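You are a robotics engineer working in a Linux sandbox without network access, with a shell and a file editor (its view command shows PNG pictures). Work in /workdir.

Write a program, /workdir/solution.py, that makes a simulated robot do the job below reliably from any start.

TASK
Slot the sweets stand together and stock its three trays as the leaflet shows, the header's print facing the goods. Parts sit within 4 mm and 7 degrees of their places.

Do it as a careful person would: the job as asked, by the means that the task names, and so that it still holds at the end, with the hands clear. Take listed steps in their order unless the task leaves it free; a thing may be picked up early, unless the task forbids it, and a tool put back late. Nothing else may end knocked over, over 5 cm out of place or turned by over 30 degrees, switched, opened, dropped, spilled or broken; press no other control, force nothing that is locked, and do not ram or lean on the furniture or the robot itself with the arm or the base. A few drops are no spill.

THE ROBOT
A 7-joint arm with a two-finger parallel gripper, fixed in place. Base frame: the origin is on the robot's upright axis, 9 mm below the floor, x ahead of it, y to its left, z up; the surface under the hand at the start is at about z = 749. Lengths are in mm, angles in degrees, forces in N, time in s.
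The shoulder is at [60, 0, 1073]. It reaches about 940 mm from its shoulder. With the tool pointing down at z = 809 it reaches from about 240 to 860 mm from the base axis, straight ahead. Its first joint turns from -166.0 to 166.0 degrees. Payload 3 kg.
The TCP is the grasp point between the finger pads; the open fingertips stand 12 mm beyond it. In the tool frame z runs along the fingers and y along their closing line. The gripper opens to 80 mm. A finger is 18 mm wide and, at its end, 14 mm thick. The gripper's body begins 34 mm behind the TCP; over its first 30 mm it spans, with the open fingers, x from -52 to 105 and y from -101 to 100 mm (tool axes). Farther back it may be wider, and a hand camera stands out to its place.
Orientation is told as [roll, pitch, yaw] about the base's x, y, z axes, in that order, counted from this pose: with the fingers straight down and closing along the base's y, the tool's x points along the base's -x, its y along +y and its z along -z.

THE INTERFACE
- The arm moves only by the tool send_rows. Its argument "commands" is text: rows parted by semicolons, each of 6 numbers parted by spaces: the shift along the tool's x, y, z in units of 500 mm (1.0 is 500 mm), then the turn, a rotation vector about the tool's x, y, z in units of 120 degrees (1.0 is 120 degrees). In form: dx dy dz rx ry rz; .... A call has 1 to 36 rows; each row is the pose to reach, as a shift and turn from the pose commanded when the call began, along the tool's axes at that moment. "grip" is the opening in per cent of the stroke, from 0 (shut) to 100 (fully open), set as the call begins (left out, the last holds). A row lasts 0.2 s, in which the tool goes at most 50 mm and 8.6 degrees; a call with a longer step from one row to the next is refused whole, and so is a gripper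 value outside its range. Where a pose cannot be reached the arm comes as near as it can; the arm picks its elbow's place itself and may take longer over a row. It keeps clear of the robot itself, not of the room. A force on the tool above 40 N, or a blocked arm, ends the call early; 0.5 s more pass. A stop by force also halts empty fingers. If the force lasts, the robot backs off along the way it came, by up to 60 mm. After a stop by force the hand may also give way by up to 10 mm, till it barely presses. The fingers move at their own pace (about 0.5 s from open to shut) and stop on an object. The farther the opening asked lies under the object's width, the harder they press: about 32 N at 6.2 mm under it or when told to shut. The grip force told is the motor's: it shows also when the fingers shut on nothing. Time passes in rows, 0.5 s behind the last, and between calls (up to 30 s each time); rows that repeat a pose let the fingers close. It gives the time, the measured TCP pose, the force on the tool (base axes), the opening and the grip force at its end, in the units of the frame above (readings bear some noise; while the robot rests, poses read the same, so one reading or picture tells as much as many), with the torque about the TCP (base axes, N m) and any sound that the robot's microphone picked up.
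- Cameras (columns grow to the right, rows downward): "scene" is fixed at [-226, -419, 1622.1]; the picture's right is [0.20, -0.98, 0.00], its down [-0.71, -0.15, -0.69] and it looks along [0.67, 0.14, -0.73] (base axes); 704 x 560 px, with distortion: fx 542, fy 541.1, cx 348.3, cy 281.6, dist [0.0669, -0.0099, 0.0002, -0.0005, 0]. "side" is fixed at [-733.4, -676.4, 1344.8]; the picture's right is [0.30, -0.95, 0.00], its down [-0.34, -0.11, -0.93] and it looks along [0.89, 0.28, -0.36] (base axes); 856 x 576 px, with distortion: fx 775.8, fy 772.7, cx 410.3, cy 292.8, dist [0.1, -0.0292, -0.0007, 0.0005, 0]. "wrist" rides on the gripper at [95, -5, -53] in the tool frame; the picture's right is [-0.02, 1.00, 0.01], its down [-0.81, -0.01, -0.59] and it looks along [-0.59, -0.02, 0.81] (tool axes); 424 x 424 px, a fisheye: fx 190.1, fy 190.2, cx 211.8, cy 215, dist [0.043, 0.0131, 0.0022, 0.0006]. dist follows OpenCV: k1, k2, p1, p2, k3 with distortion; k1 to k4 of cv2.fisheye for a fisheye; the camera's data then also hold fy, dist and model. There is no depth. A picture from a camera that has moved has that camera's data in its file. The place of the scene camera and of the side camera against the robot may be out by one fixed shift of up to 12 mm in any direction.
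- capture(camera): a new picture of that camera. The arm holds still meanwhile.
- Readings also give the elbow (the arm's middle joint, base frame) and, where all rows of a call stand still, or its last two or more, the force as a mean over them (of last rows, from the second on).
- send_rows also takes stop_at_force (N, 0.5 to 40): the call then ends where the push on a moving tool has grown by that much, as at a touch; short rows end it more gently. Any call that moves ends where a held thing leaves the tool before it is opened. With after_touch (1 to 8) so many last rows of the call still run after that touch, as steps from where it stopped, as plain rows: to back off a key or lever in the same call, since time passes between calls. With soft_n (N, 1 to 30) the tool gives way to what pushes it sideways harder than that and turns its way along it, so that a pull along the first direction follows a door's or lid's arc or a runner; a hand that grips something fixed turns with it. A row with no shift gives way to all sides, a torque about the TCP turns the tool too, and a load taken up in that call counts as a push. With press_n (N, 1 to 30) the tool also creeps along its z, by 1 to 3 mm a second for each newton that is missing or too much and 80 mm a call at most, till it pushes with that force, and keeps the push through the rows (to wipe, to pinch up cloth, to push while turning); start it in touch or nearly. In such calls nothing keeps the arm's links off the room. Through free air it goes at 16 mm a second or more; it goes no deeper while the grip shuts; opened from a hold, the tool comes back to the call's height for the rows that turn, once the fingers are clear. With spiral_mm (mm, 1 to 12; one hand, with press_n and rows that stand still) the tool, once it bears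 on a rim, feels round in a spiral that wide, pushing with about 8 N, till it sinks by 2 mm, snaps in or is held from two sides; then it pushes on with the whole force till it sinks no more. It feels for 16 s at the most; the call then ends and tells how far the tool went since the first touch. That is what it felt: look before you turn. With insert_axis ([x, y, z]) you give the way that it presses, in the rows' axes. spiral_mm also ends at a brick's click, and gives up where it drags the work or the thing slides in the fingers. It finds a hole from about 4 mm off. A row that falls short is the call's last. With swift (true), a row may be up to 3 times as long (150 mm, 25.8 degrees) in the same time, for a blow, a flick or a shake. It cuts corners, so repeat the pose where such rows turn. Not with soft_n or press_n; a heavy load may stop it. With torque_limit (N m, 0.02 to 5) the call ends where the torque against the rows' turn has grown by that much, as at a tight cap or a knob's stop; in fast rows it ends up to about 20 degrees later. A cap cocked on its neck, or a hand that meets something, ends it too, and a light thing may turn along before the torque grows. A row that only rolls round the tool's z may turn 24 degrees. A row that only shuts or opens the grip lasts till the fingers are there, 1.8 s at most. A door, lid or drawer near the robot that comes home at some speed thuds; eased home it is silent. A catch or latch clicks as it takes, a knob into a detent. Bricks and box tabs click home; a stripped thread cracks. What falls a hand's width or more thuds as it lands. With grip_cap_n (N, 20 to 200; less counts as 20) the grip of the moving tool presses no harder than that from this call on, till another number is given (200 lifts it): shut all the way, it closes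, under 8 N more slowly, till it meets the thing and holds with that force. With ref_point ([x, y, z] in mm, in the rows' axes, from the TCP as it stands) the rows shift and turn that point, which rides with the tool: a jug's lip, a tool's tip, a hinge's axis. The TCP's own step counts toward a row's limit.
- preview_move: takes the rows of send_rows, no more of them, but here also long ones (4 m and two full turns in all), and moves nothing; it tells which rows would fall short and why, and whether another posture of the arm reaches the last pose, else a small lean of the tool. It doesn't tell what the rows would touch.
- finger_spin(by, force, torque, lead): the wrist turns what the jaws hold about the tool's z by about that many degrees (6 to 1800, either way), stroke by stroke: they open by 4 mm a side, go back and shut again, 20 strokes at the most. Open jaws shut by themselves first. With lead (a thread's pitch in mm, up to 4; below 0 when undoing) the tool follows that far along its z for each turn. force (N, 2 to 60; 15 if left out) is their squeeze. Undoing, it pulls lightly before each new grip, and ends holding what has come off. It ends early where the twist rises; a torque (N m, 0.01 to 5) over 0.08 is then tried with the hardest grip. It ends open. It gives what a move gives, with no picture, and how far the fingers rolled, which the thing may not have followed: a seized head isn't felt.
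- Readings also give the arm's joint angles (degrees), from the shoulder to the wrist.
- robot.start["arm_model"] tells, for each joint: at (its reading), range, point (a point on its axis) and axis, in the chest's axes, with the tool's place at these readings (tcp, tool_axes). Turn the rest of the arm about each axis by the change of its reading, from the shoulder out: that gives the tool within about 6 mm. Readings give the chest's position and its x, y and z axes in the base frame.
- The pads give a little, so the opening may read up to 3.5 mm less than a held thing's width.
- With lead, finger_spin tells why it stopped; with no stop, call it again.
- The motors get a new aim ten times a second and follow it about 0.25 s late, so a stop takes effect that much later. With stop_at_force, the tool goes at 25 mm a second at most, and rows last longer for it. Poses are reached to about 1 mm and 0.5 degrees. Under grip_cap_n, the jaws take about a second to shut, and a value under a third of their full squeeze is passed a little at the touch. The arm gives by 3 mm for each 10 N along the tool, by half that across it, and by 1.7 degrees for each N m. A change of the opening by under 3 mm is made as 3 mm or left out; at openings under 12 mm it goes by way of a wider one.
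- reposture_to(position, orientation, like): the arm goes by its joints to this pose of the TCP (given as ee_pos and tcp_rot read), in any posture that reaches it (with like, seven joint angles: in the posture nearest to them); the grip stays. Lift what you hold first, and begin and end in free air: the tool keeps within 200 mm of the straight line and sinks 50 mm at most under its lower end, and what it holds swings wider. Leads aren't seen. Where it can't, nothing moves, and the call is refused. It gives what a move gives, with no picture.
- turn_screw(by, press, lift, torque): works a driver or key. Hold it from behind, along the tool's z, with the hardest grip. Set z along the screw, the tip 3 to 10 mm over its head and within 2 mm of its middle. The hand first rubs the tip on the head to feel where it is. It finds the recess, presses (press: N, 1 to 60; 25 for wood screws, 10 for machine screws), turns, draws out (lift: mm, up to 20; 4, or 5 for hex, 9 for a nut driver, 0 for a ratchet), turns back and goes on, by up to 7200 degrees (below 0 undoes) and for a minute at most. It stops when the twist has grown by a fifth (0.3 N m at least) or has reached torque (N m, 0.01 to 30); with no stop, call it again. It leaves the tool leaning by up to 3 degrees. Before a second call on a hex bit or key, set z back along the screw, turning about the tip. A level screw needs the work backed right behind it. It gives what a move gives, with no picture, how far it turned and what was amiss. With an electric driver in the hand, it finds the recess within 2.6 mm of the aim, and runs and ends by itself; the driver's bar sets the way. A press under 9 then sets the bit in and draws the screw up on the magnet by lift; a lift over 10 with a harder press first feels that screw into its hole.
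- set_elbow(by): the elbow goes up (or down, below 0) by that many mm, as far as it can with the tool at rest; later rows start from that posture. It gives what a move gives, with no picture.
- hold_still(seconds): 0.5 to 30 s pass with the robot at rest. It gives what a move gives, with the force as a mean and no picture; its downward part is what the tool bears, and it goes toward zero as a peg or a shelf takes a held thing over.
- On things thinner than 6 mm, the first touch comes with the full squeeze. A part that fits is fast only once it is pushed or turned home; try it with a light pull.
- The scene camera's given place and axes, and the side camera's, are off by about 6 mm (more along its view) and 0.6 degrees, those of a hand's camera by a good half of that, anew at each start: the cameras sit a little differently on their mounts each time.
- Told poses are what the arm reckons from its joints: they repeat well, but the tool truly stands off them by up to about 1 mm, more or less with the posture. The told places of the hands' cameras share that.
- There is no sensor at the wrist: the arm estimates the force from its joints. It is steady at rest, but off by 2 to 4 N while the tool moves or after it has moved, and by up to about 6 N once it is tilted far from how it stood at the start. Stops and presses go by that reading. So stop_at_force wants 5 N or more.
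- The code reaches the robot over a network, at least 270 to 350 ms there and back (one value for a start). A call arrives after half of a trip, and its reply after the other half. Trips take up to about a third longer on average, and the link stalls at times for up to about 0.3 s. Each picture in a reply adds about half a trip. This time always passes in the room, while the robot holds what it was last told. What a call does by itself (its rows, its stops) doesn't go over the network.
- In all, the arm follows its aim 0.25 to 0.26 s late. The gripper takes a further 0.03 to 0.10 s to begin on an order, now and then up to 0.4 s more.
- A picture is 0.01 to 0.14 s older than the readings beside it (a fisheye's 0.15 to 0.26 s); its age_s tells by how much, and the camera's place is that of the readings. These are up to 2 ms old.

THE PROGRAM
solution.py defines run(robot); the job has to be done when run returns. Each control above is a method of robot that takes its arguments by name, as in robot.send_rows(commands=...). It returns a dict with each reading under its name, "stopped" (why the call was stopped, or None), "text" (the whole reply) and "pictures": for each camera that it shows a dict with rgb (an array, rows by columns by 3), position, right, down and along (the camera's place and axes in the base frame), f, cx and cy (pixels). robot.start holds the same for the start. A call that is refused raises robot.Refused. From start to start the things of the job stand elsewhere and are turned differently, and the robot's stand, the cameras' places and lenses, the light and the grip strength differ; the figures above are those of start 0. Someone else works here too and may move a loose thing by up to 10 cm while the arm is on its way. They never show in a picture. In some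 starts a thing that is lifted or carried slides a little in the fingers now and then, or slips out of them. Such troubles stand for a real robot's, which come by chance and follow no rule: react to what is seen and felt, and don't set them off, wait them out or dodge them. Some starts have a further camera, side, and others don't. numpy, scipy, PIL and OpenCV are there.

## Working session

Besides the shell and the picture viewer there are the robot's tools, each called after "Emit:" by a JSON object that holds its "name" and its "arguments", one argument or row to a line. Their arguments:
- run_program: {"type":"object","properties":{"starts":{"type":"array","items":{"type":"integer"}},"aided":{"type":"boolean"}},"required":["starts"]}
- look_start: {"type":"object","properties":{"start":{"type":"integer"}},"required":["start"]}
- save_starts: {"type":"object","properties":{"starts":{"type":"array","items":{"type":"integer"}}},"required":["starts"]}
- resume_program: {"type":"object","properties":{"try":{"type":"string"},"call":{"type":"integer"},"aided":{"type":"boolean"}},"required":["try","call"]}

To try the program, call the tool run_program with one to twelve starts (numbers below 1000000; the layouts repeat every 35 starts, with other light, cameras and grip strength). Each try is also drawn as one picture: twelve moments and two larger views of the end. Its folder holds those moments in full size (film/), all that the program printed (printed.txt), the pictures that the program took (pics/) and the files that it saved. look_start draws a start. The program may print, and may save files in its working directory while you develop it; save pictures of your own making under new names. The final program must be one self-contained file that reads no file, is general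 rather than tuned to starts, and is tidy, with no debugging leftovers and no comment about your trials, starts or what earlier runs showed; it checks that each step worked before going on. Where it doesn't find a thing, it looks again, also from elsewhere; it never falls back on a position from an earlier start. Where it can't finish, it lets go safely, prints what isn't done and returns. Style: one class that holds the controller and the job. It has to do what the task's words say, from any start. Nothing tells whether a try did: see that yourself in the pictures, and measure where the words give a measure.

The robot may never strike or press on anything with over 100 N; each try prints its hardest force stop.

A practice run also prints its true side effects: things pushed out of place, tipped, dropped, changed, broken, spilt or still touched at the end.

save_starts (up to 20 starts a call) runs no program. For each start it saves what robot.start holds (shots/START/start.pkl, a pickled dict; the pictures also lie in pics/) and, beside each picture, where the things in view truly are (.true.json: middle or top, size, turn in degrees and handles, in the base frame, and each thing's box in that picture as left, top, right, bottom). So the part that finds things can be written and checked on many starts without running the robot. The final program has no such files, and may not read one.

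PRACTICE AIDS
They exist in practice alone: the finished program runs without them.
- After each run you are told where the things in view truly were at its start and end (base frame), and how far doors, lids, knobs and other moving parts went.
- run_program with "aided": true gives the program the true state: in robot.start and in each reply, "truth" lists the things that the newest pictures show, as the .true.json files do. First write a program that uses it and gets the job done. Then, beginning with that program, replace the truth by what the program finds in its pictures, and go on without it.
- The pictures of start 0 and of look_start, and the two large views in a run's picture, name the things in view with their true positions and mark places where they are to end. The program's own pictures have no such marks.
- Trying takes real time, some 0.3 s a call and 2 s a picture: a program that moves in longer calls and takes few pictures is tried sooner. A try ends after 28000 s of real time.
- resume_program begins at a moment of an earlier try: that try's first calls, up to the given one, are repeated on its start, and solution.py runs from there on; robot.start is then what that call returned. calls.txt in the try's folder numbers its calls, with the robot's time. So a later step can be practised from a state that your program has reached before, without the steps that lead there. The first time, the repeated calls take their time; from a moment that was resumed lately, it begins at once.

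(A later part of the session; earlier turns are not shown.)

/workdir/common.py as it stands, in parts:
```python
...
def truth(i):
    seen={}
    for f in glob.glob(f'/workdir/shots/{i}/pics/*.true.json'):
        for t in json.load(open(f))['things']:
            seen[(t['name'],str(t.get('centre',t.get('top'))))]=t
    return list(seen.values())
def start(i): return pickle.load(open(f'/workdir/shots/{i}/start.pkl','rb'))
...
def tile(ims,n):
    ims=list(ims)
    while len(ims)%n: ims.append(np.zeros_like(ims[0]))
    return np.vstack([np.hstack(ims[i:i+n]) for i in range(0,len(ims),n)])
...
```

```bash
cd /workdir && cat common.py dev.py t1.py t2.py t3.py solution.py
```

```text
import pickle,json,glob,numpy as np,cv2
def truth(i):
    seen={}
    for f in glob.glob(f'/workdir/shots/{i}/pics/*.true.json'):
        for t in json.load(open(f))['things']:
            seen[(t['name'],str(t.get('centre',t.get('top'))))]=t
    return list(seen.values())
def start(i): return pickle.load(open(f'/workdir/shots/{i}/start.pkl','rb'))
def project(c,P):
    P=np.asarray(P,float); d=P-np.asarray(c['position']); x=d@np.asarray(c['right']); y=d@np.asarray(c['down']); z=d@np.asarray(c['along'])
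    k=c['dist']
    if c['model']=='fisheye':
        r=np.hypot(x,y)+1e-12; th=np.arctan2(r,z); t2=th*th
        s=th*(1+t2*(k[0]+t2*(k[1]+t2*(k[2]+t2*k[3]))))/r; u,v=x*s,y*s
    else:
        a,b=x/z,y/z; r2=a*a+b*b; g=1+r2*(k[0]+r2*(k[1]+r2*k[4]))
        u=a*g+2*k[2]*a*b+k[3]*(r2+2*a*a); v=b*g+k[2]*(r2+2*b*b)+2*k[3]*a*b
    return np.stack([c['f']*u+c['cx'],c['fy']*v+c['cy']],-1)
def tile(ims,n):
    ims=list(ims)
    while len(ims)%n: ims.append(np.zeros_like(ims[0]))
    return np.vstack([np.hstack(ims[i:i+n]) for i in range(0,len(ims),n)])
def rz(a):
    a=np.radians(a);c,s=np.cos(a),np.sin(a);return np.array([[c,-s,0],[s,c,0],[0,0,1]])
def rect(c,o,u,v,ur,vr,res=4,grid=10,gain=1):
    us=np.arange(ur[0],ur[1],1/res);vs=np.arange(vr[1],vr[0],-1/res)
    P=np.array(o)+us[None,:,None]*np.array(u)+vs[:,None,None]*np.array(v)
    m=project(c,P).astype(np.float32)
    im=cv2.remap(c['rgb'],m[...,0],m[...,1],cv2.INTER_CUBIC)[...,::-1]
    im=np.clip(im*float(gain),0,255).astype(np.uint8).copy()
    if grid:
        for a in range(int(np.ceil(ur[0]/grid))*grid,int(ur[1]),grid):
            x=int((a-ur[0])*res); 
            if a%(2*grid)==0: cv2.putText(im,str(a),(x-10,12),0,.4,(255,255,255),1)
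            for b in range(int(np.ceil(vr[0]/grid))*grid,int(vr[1]),grid):
                y=int((vr[1]-b)*res); cv2.circle(im,(x,y),1,(0,0,255),-1)
        for b in range(int(np.ceil(vr[0]/grid))*grid,int(vr[1]),grid):
            if b%(2*grid)==0: cv2.putText(im,str(b),(0,int((vr[1]-b)*res)+4),0,.4,(255,255,255),1)
    return im
import sys; sys.path.insert(0,'/workdir')
from sol import *
import sol, pickle, json, glob, time
from common import truth, tile
def overlay(S,view,parts=None,f=2):
    parts=S.parts if parts is None else parts
    im=cv2.resize(np.asarray(view.lens['rgb'])[...,::-1],None,fx=f,fy=f,interpolation=cv2.INTER_CUBIC)
    for p in parts:
        P,_=S.edges(view,p,parts)
        for x,y in np.round((S.pixels(view,P)+.5)*f-.5).astype(int): im[y,x]=(0,255,0)
    return im
def show(T): return np.r_[T[:3,3],Rotation.from_matrix(T[:3,:3]).as_euler('xyz',degrees=True)].round(2).tolist()
class Pics:
    """old runs: pictures only"""
    def __init__(s,d,i):
        from t1 import load
        s.L=load(d); s.start=pickle.load(open(f'/workdir/shots/{i}/start.pkl','rb')); s.k=0
    def capture(s,camera): return dict(pictures={camera:s.L[s.k]})
def old_views(d,i):
    r=Pics(d,i);S=SweetsStand(r);v=S.look();mount=inv(v.tool)@v.told;V=[]
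    for r.k in range(len(r.L)):
        v=S.look();v.tool=v.told@inv(mount);V.append(v)
    return S,V
from meas import *
import glob
def load(d):
    out=[]
    for f in sorted(glob.glob(d+'/pics/*wrist.json')):
        c={k:(np.array(v) if isinstance(v,list) else v) for k,v in json.load(open(f)).items()}; c['rgb']=cv2.imread(f[:-4]+'png')[...,::-1].copy(); out.append(c)
    return out
if __name__=='__main__':
    ims=[]
    for i in [0,3,6]:
        L=load(f'runs/005_start{i}'); ims+=[L[k]['rgb'][...,::-1] for k in (2,4,6,9 if len(L)>9 else 7)]
    cv2.imwrite('v/a.png',tile(ims,4))
from dev import *
ims=[]
for i in [0,1,3,4,5,6]:
    S,V=old_views(f'runs/005_start{i}',i);T=truth(i);t=time.time()
    sc=S.robot.start['pictures']['scene'];C=sc['position']+sc['along']*(740-sc['position'][2])/sc['along'][2]
    f=S.search(V[1:7],C,450,[S.outline(BASE,COLOURS['base'])],cell=6)[0]
    print(i,[round(a,2) for a,b in f],show(f[0][1]),round(time.time()-t,1))
    base=Record(name='base',shape=BASE,pose=f[0][1]);S.parts=[base]
    q=S.fit([[base]],V[1:],(20,20,0,0,0,5),(10,8,6,4,3,2,2),rig=(4,4,5,.4,.4,.4,.04,15))
    tr=[t for t in T if 'tray' in t['name']][0]
    print('  ',q.round(2),amount(S.mount_error['wrist']).round(2),round(S.table,1),tr['foot_top_z'][0],round(S.scale*270,1),tr['size'][0],round(time.time()-t,1))
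    names=[(t.tray,t.shape) for t in TIERS]+[(n,t.goods) for t in TIERS for n in sorted(set(t.stock))]
    res=S.search(V[1:],C,650,[S.outline(s,COLOURS[n]) for n,s in names])
    print('   t',round(time.time()-t,1))
    for (n,sh),f in zip(names,res):
        o=[]
        for a,P in f:
            p=Record(name=n,shape=sh,pose=P);q=S.fit([[p]],V[1:],(8,8,0,0,0,8),(3,2,2))[0]
            d=min(norm(np.array(t['centre'][:2])-p.pose[:2,3]) for t in T if t['name'].split()[0]==n.split()[0]) if 'pist' not in n else -1
            o.append('%.2f q%.2f d%.0f'%(a,q,d))
        print('     ',n,' | '.join(o))
    pickle.dump((S.mount_error,S.table,S.scale,base.pose),open(f'v/cal{i}.pkl','wb'))
from dev import *
from scipy.optimize import least_squares, minimize
ims=[]
def patch(x,y,d,w,z): return skin(np.array([block(x,y,d,w,z,z)],float),5)
W,H=448,328
SHEET=shape([block(H/2,0,H,W,-.2,0),block(53,-138,73,101,0,.1)])
for i in [0,1,3,4,5,6]:
    S,V=old_views(f'runs/005_start{i}',i);S.mount_error,S.table,S.scale,bp=pickle.load(open(f'v/cal{i}.pkl','rb'));s0=S.scale;V=V[1:]
    pts=np.linspace([0,-W/2,0],[0,W/2,0],200)
    want=Record(points=pts,ways=np.tile(Y,(200,1)),yaws=np.arange(0,360,2.5),patches=[(patch(10,0,12,W-10,0),COLOURS['paper']),(patch(-12,0,12,W,0),COLOURS['table']),(np.vstack([patch(10,y,12,14,0) for y in(W/2+20,-W/2-20)]),COLOURS['table'])])
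    t=time.time();f=S.search(V,bp[:3,3],850,[want],cell=5)[0]
    print(i,[round(a,2) for a,b in f],show(inv(bp)@f[0][1]),round(time.time()-t,1))
    p=Record(shape=SHEET,pose=f[0][1]@turn(-58*Y))
    q=S.fit([[p]],V,(15,15,15,2,4,2),(10,8,6,4,3,2,2),rig=(0,)*6+(.04,0));print('   ',q,show(p.pose),S.table,S.scale,s0)
    u,v=np.meshgrid(np.arange(-65,-235,-.3),np.arange(110,-10,-.3));G=carried(S.sized(p.pose),np.stack([v,u,0*u],-1))
    c=G[200,250];k=max(V,key=lambda v:S.in_sight(v,G[::40,::40].reshape(-1,3),[]).mean()**4*(S.eye(v)[:3,3]-c)@p.pose[:3,2]/norm(S.eye(v)[:3,3]-c)**3)
    o=sample(k.lens['rgb'],S.pixels(k,G),cv2.INTER_CUBIC)[...,::-1].copy()
    for a in range(-230,-65,10):
        x=int((-65-a)/.3);cv2.putText(o,str(-a),(x-12,12),0,.35,(0,0,0))
        for b in range(0,110,10): y=int((110-b)/.3);cv2.circle(o,(x,y),1,(0,0,255),-1);cv2.putText(o,str(b),(0,y+4),0,.35,(0,0,0))
    ims.append(o);S.scale=s0
    want=S.outline(HEADER,COLOURS['wood']);want.patches=[(patch(0,0,2,260,z),COLOURS['wood']) for z in(85,)]
    f=S.search(V,bp[:3,3],650,[want,S.outline(RACK,COLOURS['wood'])])
    sb=[t for t in truth(i) if 'board' in t['name']][1];T=shift(*sb['centre'])@turn(Z*sb['yaw'])
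    for g in f: print('   ',[(round(a,2),np.array(show(inv(T)@b))[[0,1,5]].round().tolist()) for a,b in g])
cv2.imwrite('v/a.png',tile(ims,3))
import numpy as np, pickle, cv2, sys
sys.path.insert(0,'/workdir')
from common import project
from scipy.spatial.transform import Rotation as Rot
R0=np.diag([-1.,1,-1])
def rz(a): return Rot.from_euler('z',a,degrees=True).as_matrix()
def ori(yaw,pitch=0,roll=0): return Rot.from_euler('xyz',[roll,pitch,yaw],degrees=True).as_matrix()@R0
class C:
    def __init__(s,r):
        s.r=r; s.last=r.start; s.p,s.R=s.pose(); s.log=[]; s.e=np.zeros(3)
    def pose(s):
        return np.array(s.last['ee_pos'],float),Rot.from_euler('xyz',s.last['tcp_rot'],degrees=True).as_matrix()@R0
    def go(s,p,yaw,pitch=0,roll=0,**k):
        p=np.array(p,float); az=np.degrees(np.arctan2(p[1],p[0]-60))
        e=np.array([(yaw-az+135)%360-135+az,pitch,roll])
        cyl=lambda q:np.array([np.hypot(q[0]-60,q[1]),np.arctan2(q[1],q[0]-60),q[2]])
        a,b=cyl(s.p),cyl(p)
        n=max(1,int(np.ceil(max(np.linalg.norm((b-a)*[1,max(a[0],b[0]),1])/48,np.linalg.norm(e-s.e)/8.2))))
        rows=[]
        for i in range(n):
            f=(i+1)/n; R=ori(*(s.e+f*(e-s.e))); c=a+f*(b-a); q=np.array([60+c[0]*np.cos(c[1]),c[0]*np.sin(c[1]),c[2]])
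            rows.append(np.r_[s.R.T@(q-s.p)/500,Rot.from_matrix(s.R.T@R).as_rotvec(degrees=True)/120])
        s.last=s.r.send_rows(commands=';'.join(' '.join('%.5f'%v for v in r) for r in rows),**k)
        s.p,s.R,s.e=p,R,e
        q,Q=s.pose()
        if np.linalg.norm(q-p)>4: s.p,s.R=q,Q; print(s.last['text'])
    def snap(s,cam='wrist'):
        r=s.r.capture(camera=cam); s.log.append((s.last,r))
def run(robot):
    c=C(robot); z=740
    sc=robot.start['pictures']['scene'];P=sc['position']+sc['along']*(z-sc['position'][2])/sc['along'][2]
    az=np.degrees(np.arctan2(P[1],P[0]-60))
    for a in az+np.array([-55,-33,-11,11,33,55]):
        c.go(np.array([60,0,z+370])+rz(a)@[500,0,0],a); c.snap()
    c.snap('scene')
    G=np.stack(np.meshgrid(np.arange(-200,1000,3.),np.arange(-900,1000,3.),[z+17],indexing='ij'),-1)[:,:,0]
    best=None
    for _,r in c.log[:6]:
        w=r['pictures']['wrist'];m=project(w,G).astype(np.float32)
        im=cv2.remap(w['rgb'],m,None,1).astype(int)
        k=((im[...,0]>1.2*im[...,2])&(im[...,0]>70)).astype(np.uint8)
        k=cv2.morphologyEx(cv2.morphologyEx(k,cv2.MORPH_CLOSE,np.ones((4,4))),cv2.MORPH_OPEN,cv2.getStructuringElement(2,(35,35)))
        for ct in cv2.findContours(k,0,1)[0]:
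            (u,v),sz,an=cv2.minAreaRect(ct); e=abs(min(sz)*3-192)+abs(max(sz)*3-268)
            if best is None or e<best[0]: best=(e,G[int(v),int(u)])
    base=best[1]; az=np.degrees(np.arctan2(base[1],base[0]-60))
    for yaw,pitch,roll,d in [(0,0,0,290),(-90,0,0,290),(0,-25,0,330),(0,0,25,330),(0,0,-25,330),(90,0,0,290),(180,0,0,290)]:
        R=ori(az+yaw,pitch,roll); cam=base-R@np.array([-0.3,0,0.954])*d
        c.go(cam-R@np.array([90,0,-52]),az+yaw,pitch,roll); c.snap()
    pickle.dump(dict(log=c.log,base=base,start=robot.start),open('log.pkl','wb'))
```

View /workdir/start0/pics/000_scene.png

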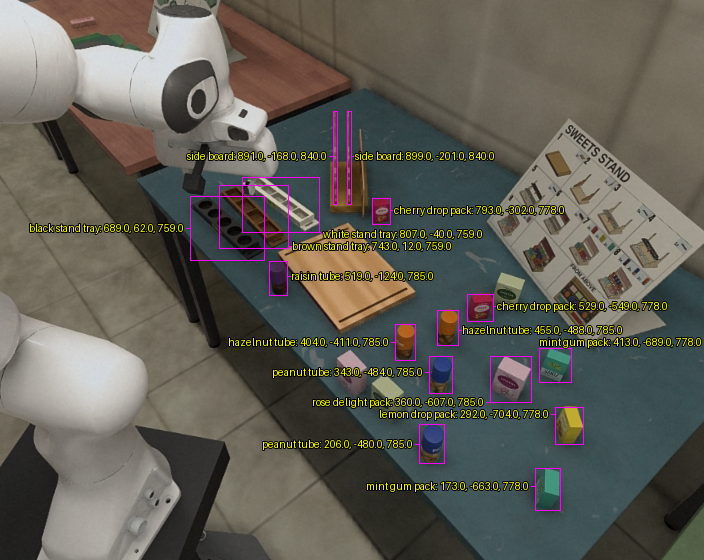

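View /workdir/start0/pics/000_wrist.png

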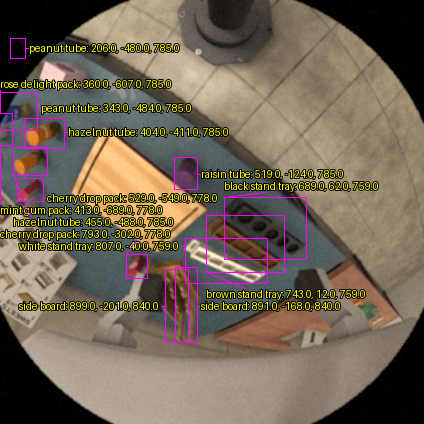

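```bash
cd /workdir && ls runs runs/005_start1 && cat runs/005_start1/printed.txt | head -60 && python3 -c "
from common import *
s=start(1);print(s['text']);print([k for k in s]);print(s['arm_model'])
for t in truth(1):print(t)
"
```

```text
runs:
003_start2
004_start2
005_start0
005_start1
005_start3
005_start4
005_start5
005_start6

runs/005_start1:
calls.txt
film
film.png
log.pkl
pics
printed.txt
solution.py
t: 0.0
ee_pos: [365.0, 424.6, 1083.5]
tcp_rot: [0.0, 0.0, 0.0]
ft_force: [0.0, 0.0, 0.0]
ft_torque: [0.0, 0.0, 0.0]
width: 80.0
finger_force: 0.1
joint angles: [53.9, -4.8, 0.4, 122.3, 0.0, 62.5, 54.3]
elbow: [93.0, 45.9, 1394.9]
chest position: [-0.1, -0.0, 1072.9]
chest axes: [[1.0, 0.0, 0.0], [0.0, 1.0, 0.0], [0.0, 0.0, 1.0]]
['stopped', 'text', 't', 'ee_pos', 'tcp_rot', 'ft_force', 'ft_torque', 'width', 'finger_force', 'joint angles', 'elbow', 'chest position', 'chest axes', 'pictures', 'arm_model']
{'at': [53.91, -4.75, 0.37, 122.29, 0.03, 62.46, 54.27], 'range': [[-164.0, 164.0], [-99.0, 99.0], [-164.0, 164.0], [6.0, 174.0], [-164.0, 164.0], [-33.0, 179.0], [-209.0, 119.0]], 'point': [[60.0, 0.0, 0.0], [60.0, 0.0, 0.0], [44.6, -21.1, 314.9], [92.6, 45.6, 321.7], [313.7, 352.9, 217.4], [313.7, 352.9, 217.4], [365.1, 424.4, 110.4]], 'axis': [[0.0, 0.0, 1.0], [-0.808, 0.5891, 0.0], [-0.0488, -0.0669, 0.9966], [-0.8118, 0.5839, -0.0005], [0.518, 0.7197, -0.4624], [-0.8116, 0.5842, 0.0], [0.0, 0.0001, -1.0]], 'slides': [False, False, False, False, False, False, False], 'tcp': [365.1, 424.4, 10.4], 'tool_axes': [[-1.0, 0.0002, 0.0], [0.0002, 1.0, 0.0001], [0.0, 0.0001, -1.0]]}
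{'name': 'side board', 'centre': [712.0, 428.0, 833.0], 'size': [6.0, 171.0, 171.0], 'yaw': 34.0, 'tilt': 0, 'foot_top_z': [748.0, 919.0], 'box': [371, 113, 423, 202]}
{'name': 'side board', 'centre': [739.0, 447.0, 833.0], 'size': [6.0, 171.0, 171.0], 'yaw': 34.0, 'tilt': 0, 'foot_top_z': [748.0, 919.0], 'box': [380, 108, 433, 195]}
{'name': 'white stand tray', 'centre': [400.0, 507.0, 753.0], 'size': [256.0, 46.0, 20.0], 'yaw': -71.0, 'tilt': 0, 'foot_top_z': [743.0, 763.0], 'box': [236, 150, 295, 217]}
{'name': 'mint gum pack', 'centre': [763.0, 104.0, 772.0], 'size': [38.0, 21.0, 57.0], 'yaw': -37.0, 'tilt': 0, 'foot_top_z': [743.0, 800.0], 'box': [440, 260, 462, 291]}
{'name': 'mint gum pack', 'centre': [560.0, -359.0, 772.0], 'size': [38.0, 21.0, 57.0], 'yaw': 134.0, 'tilt': 0, 'foot_top_z': [743.0, 800.0], 'box': [385, 477, 413, 516]}
{'name': 'lemon drop pack', 'centre': [752.0, -6.0, 772.0], 'size': [38.0, 21.0, 57.0], 'yaw': -13.0, 'tilt': 0, 'foot_top_z': [743.0, 800.0], 'box': [449, 303, 471, 330]}
{'name': 'cherry drop pack', 'centre': [575.0, -28.0, 772.0], 'size': [38.0, 21.0, 57.0], 'yaw': -1.0, 'tilt': 0, 'foot_top_z': [743.0, 800.0], 'box': [362, 321, 384, 350]}
{'name': 'cherry drop pack', 'centre': [726.0, -388.0, 772.0], 'size': [38.0, 21.0, 57.0], 'yaw': 67.0, 'tilt': 0, 'foot_top_z': [743.0, 800.0], 'box': [494, 478, 515, 519]}
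{'name': 'black stand tray', 'centre': [325.0, 454.0, 753.0], 'size': [256.0, 46.0, 20.0], 'yaw': -77.0, 'tilt': 0, 'foot_top_z': [743.0, 763.0], 'box': [211, 165, 258, 237]}
{'name': 'hazelnut tube', 'centre': [511.0, -171.0, 779.0], 'size': [32.0, 32.0, 72.0], 'yaw': 53.0, 'tilt': 0, 'foot_top_z': [743.0, 815.0], 'box': [341, 381, 360, 419]}
{'name': 'peanut tube', 'centre': [748.0, -292.0, 779.0], 'size': [32.0, 32.0, 72.0], 'yaw': 61.0, 'tilt': 0, 'foot_top_z': [743.0, 815.0], 'box': [488, 422, 514, 461]}
{'name': 'raisin tube', 'centre': [494.0, -77.0, 779.0], 'size': [32.0, 32.0, 72.0], 'yaw': -138.0, 'tilt': 0, 'foot_top_z': [743.0, 815.0], 'box': [325, 341, 343, 378]}
{'name': 'peanut tube', 'centre': [569.0, -81.0, 779.0], 'size': [32.0, 32.0, 72.0], 'yaw': -7.0, 'tilt': 0, 'foot_top_z': [743.0, 815.0], 'box': [366, 337, 384, 374]}
{'name': 'hazelnut tube', 'centre': [658.0, -234.0, 779.0], 'size': [32.0, 32.0, 72.0], 'yaw': -48.0, 'tilt': 0, 'foot_top_z': [743.0, 815.0], 'box': [429, 400, 452, 438]}
{'name': 'brown stand tray', 'centre': [521.0, 505.0, 753.0], 'size': [256.0, 46.0, 20.0], 'yaw': -92.0, 'tilt': 0, 'foot_top_z': [743.0, 763.0], 'box': [300, 145, 328, 214]}
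{'name': 'rose delight pack', 'centre': [660.0, -65.0, 779.0], 'size': [48.0, 30.0, 71.0], 'yaw': -136.0, 'tilt': 0, 'foot_top_z': [743.0, 814.0], 'box': [406, 321, 435, 366]}
```

```bash
cd /workdir && ls -la v | head -50; ls runs/004_start2/pics | head -60; cat runs/005_start1/calls.txt | head -8
```

```text
total 16852
drwxr-xr-x 2 agent agent    4096 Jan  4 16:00 .
drwxr-xr-x 9 agent agent    4096 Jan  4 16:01 ..
-rw-r--r-- 1 agent agent 1166320 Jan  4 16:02 a.png
-rw-r--r-- 1 agent agent     837 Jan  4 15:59 cal0.pkl
-rw-r--r-- 1 agent agent     837 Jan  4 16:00 cal1.pkl
-rw-r--r-- 1 agent agent     837 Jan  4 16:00 cal3.pkl
-rw-r--r-- 1 agent agent     837 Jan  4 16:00 cal4.pkl
-rw-r--r-- 1 agent agent     837 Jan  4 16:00 cal5.pkl
-rw-r--r-- 1 agent agent     837 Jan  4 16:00 cal6.pkl
-rw-r--r-- 1 agent agent 3230050 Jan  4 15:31 m0.png
-rw-r--r-- 1 agent agent 3280847 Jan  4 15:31 m1.png
-rw-r--r-- 1 agent agent 3177775 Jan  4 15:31 m2.png
-rw-r--r-- 1 agent agent 3192140 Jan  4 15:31 m3.png
-rw-r--r-- 1 agent agent 3166761 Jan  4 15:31 m4.png
000_scene.json
000_scene.png
000_side.json
000_side.png
000_wrist.json
000_wrist.png
004_wrist.json
004_wrist.png
008_wrist.json
008_wrist.png
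012_wrist.json
012_wrist.png
016_wrist.json
016_wrist.png
020_wrist.json
020_wrist.png
024_wrist.json
024_wrist.png
027_wrist.json
027_wrist.png
031_wrist.json
031_wrist.png
035_wrist.json
035_wrist.png
038_wrist.json
038_wrist.png
042_wrist.json
042_wrist.png
045_wrist.json
045_wrist.png
049_wrist.json
049_wrist.png
053_wrist.json
053_wrist.png
057_wrist.json
057_wrist.png
060_wrist.json
060_wrist.png
064_wrist.json
064_wrist.png
068_wrist.json
068_wrist.png
071_wrist.json
071_wrist.png
076_wrist.json
076_wrist.png
079_wrist.json
079_wrist.png
083_wrist.json
083_wrist.png
087_wrist.json
087_wrist.png
090_wrist.json
090_wrist.png
094_wrist.json
094_wrist.png
098_wrist.json
098_wrist.png
101_wrist.json
101_wrist.png
1 4.3 s send_rows
2 4.7 s capture
3 6.6 s send_rows
4 7.0 s capture
5 9.6 s send_rows
6 10.0 s capture
7 11.9 s send_rows
8 12.3 s capture
```

```bash
cd /workdir && python3 -c "
import cv2,glob
from common import tile
L=sorted(glob.glob('runs/004_start2/pics/*wrist.png'))
ims=[]
for f in L:
    im=cv2.resize(cv2.imread(f),(212,212),interpolation=cv2.INTER_AREA);cv2.putText(im,f.split('/')[-1][:3],(0,15),0,.5,(0,255,0));ims.append(im)
cv2.imwrite('v/a.png',tile(ims,7))
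"
```

```text
(no output)
```

View /workdir/v/a.png

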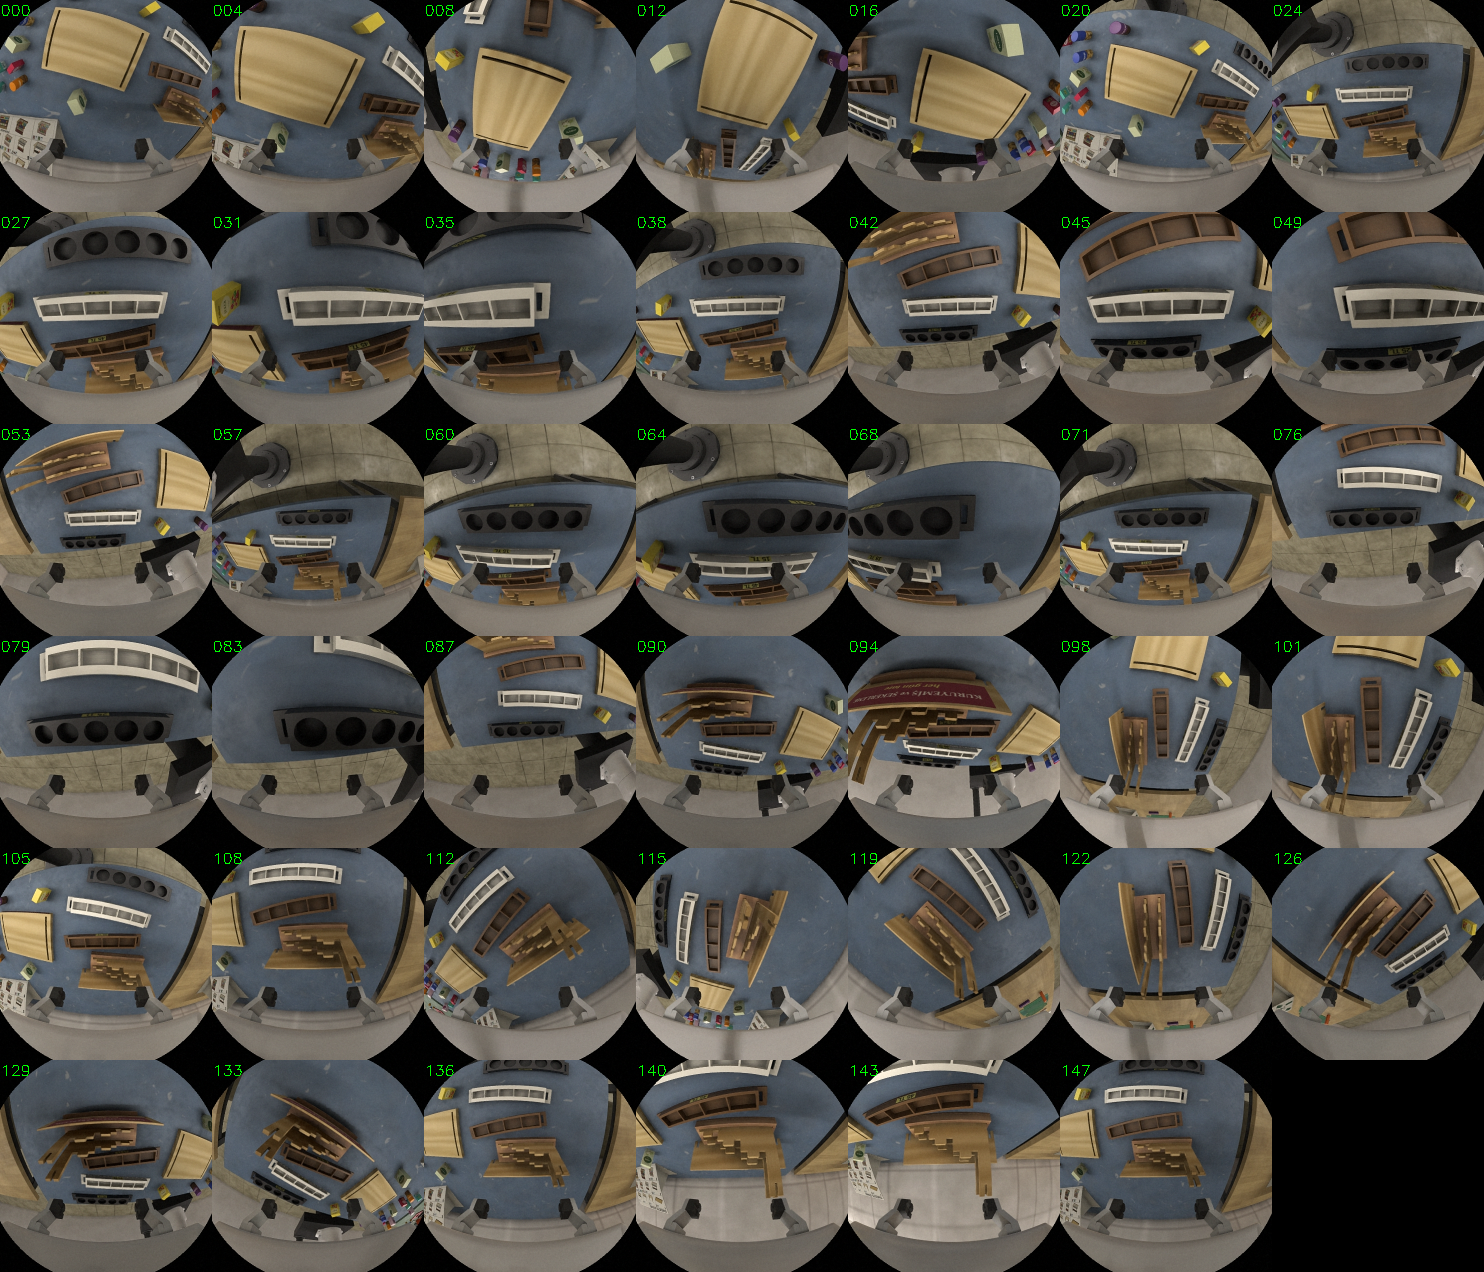

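```bash
cd /workdir && python3 -c "
from common import *
ims=[]
for i in [1,10,16,27,28,31,34,32,33]:
    im=start(i)['pictures']['scene']['rgb'][...,::-1].copy();cv2.putText(im,str(i),(0,25),0,1,(0,255,0),2);ims.append(im)
cv2.imwrite('v/a.png',tile(ims,3))
"
```

```text
(no output)
```

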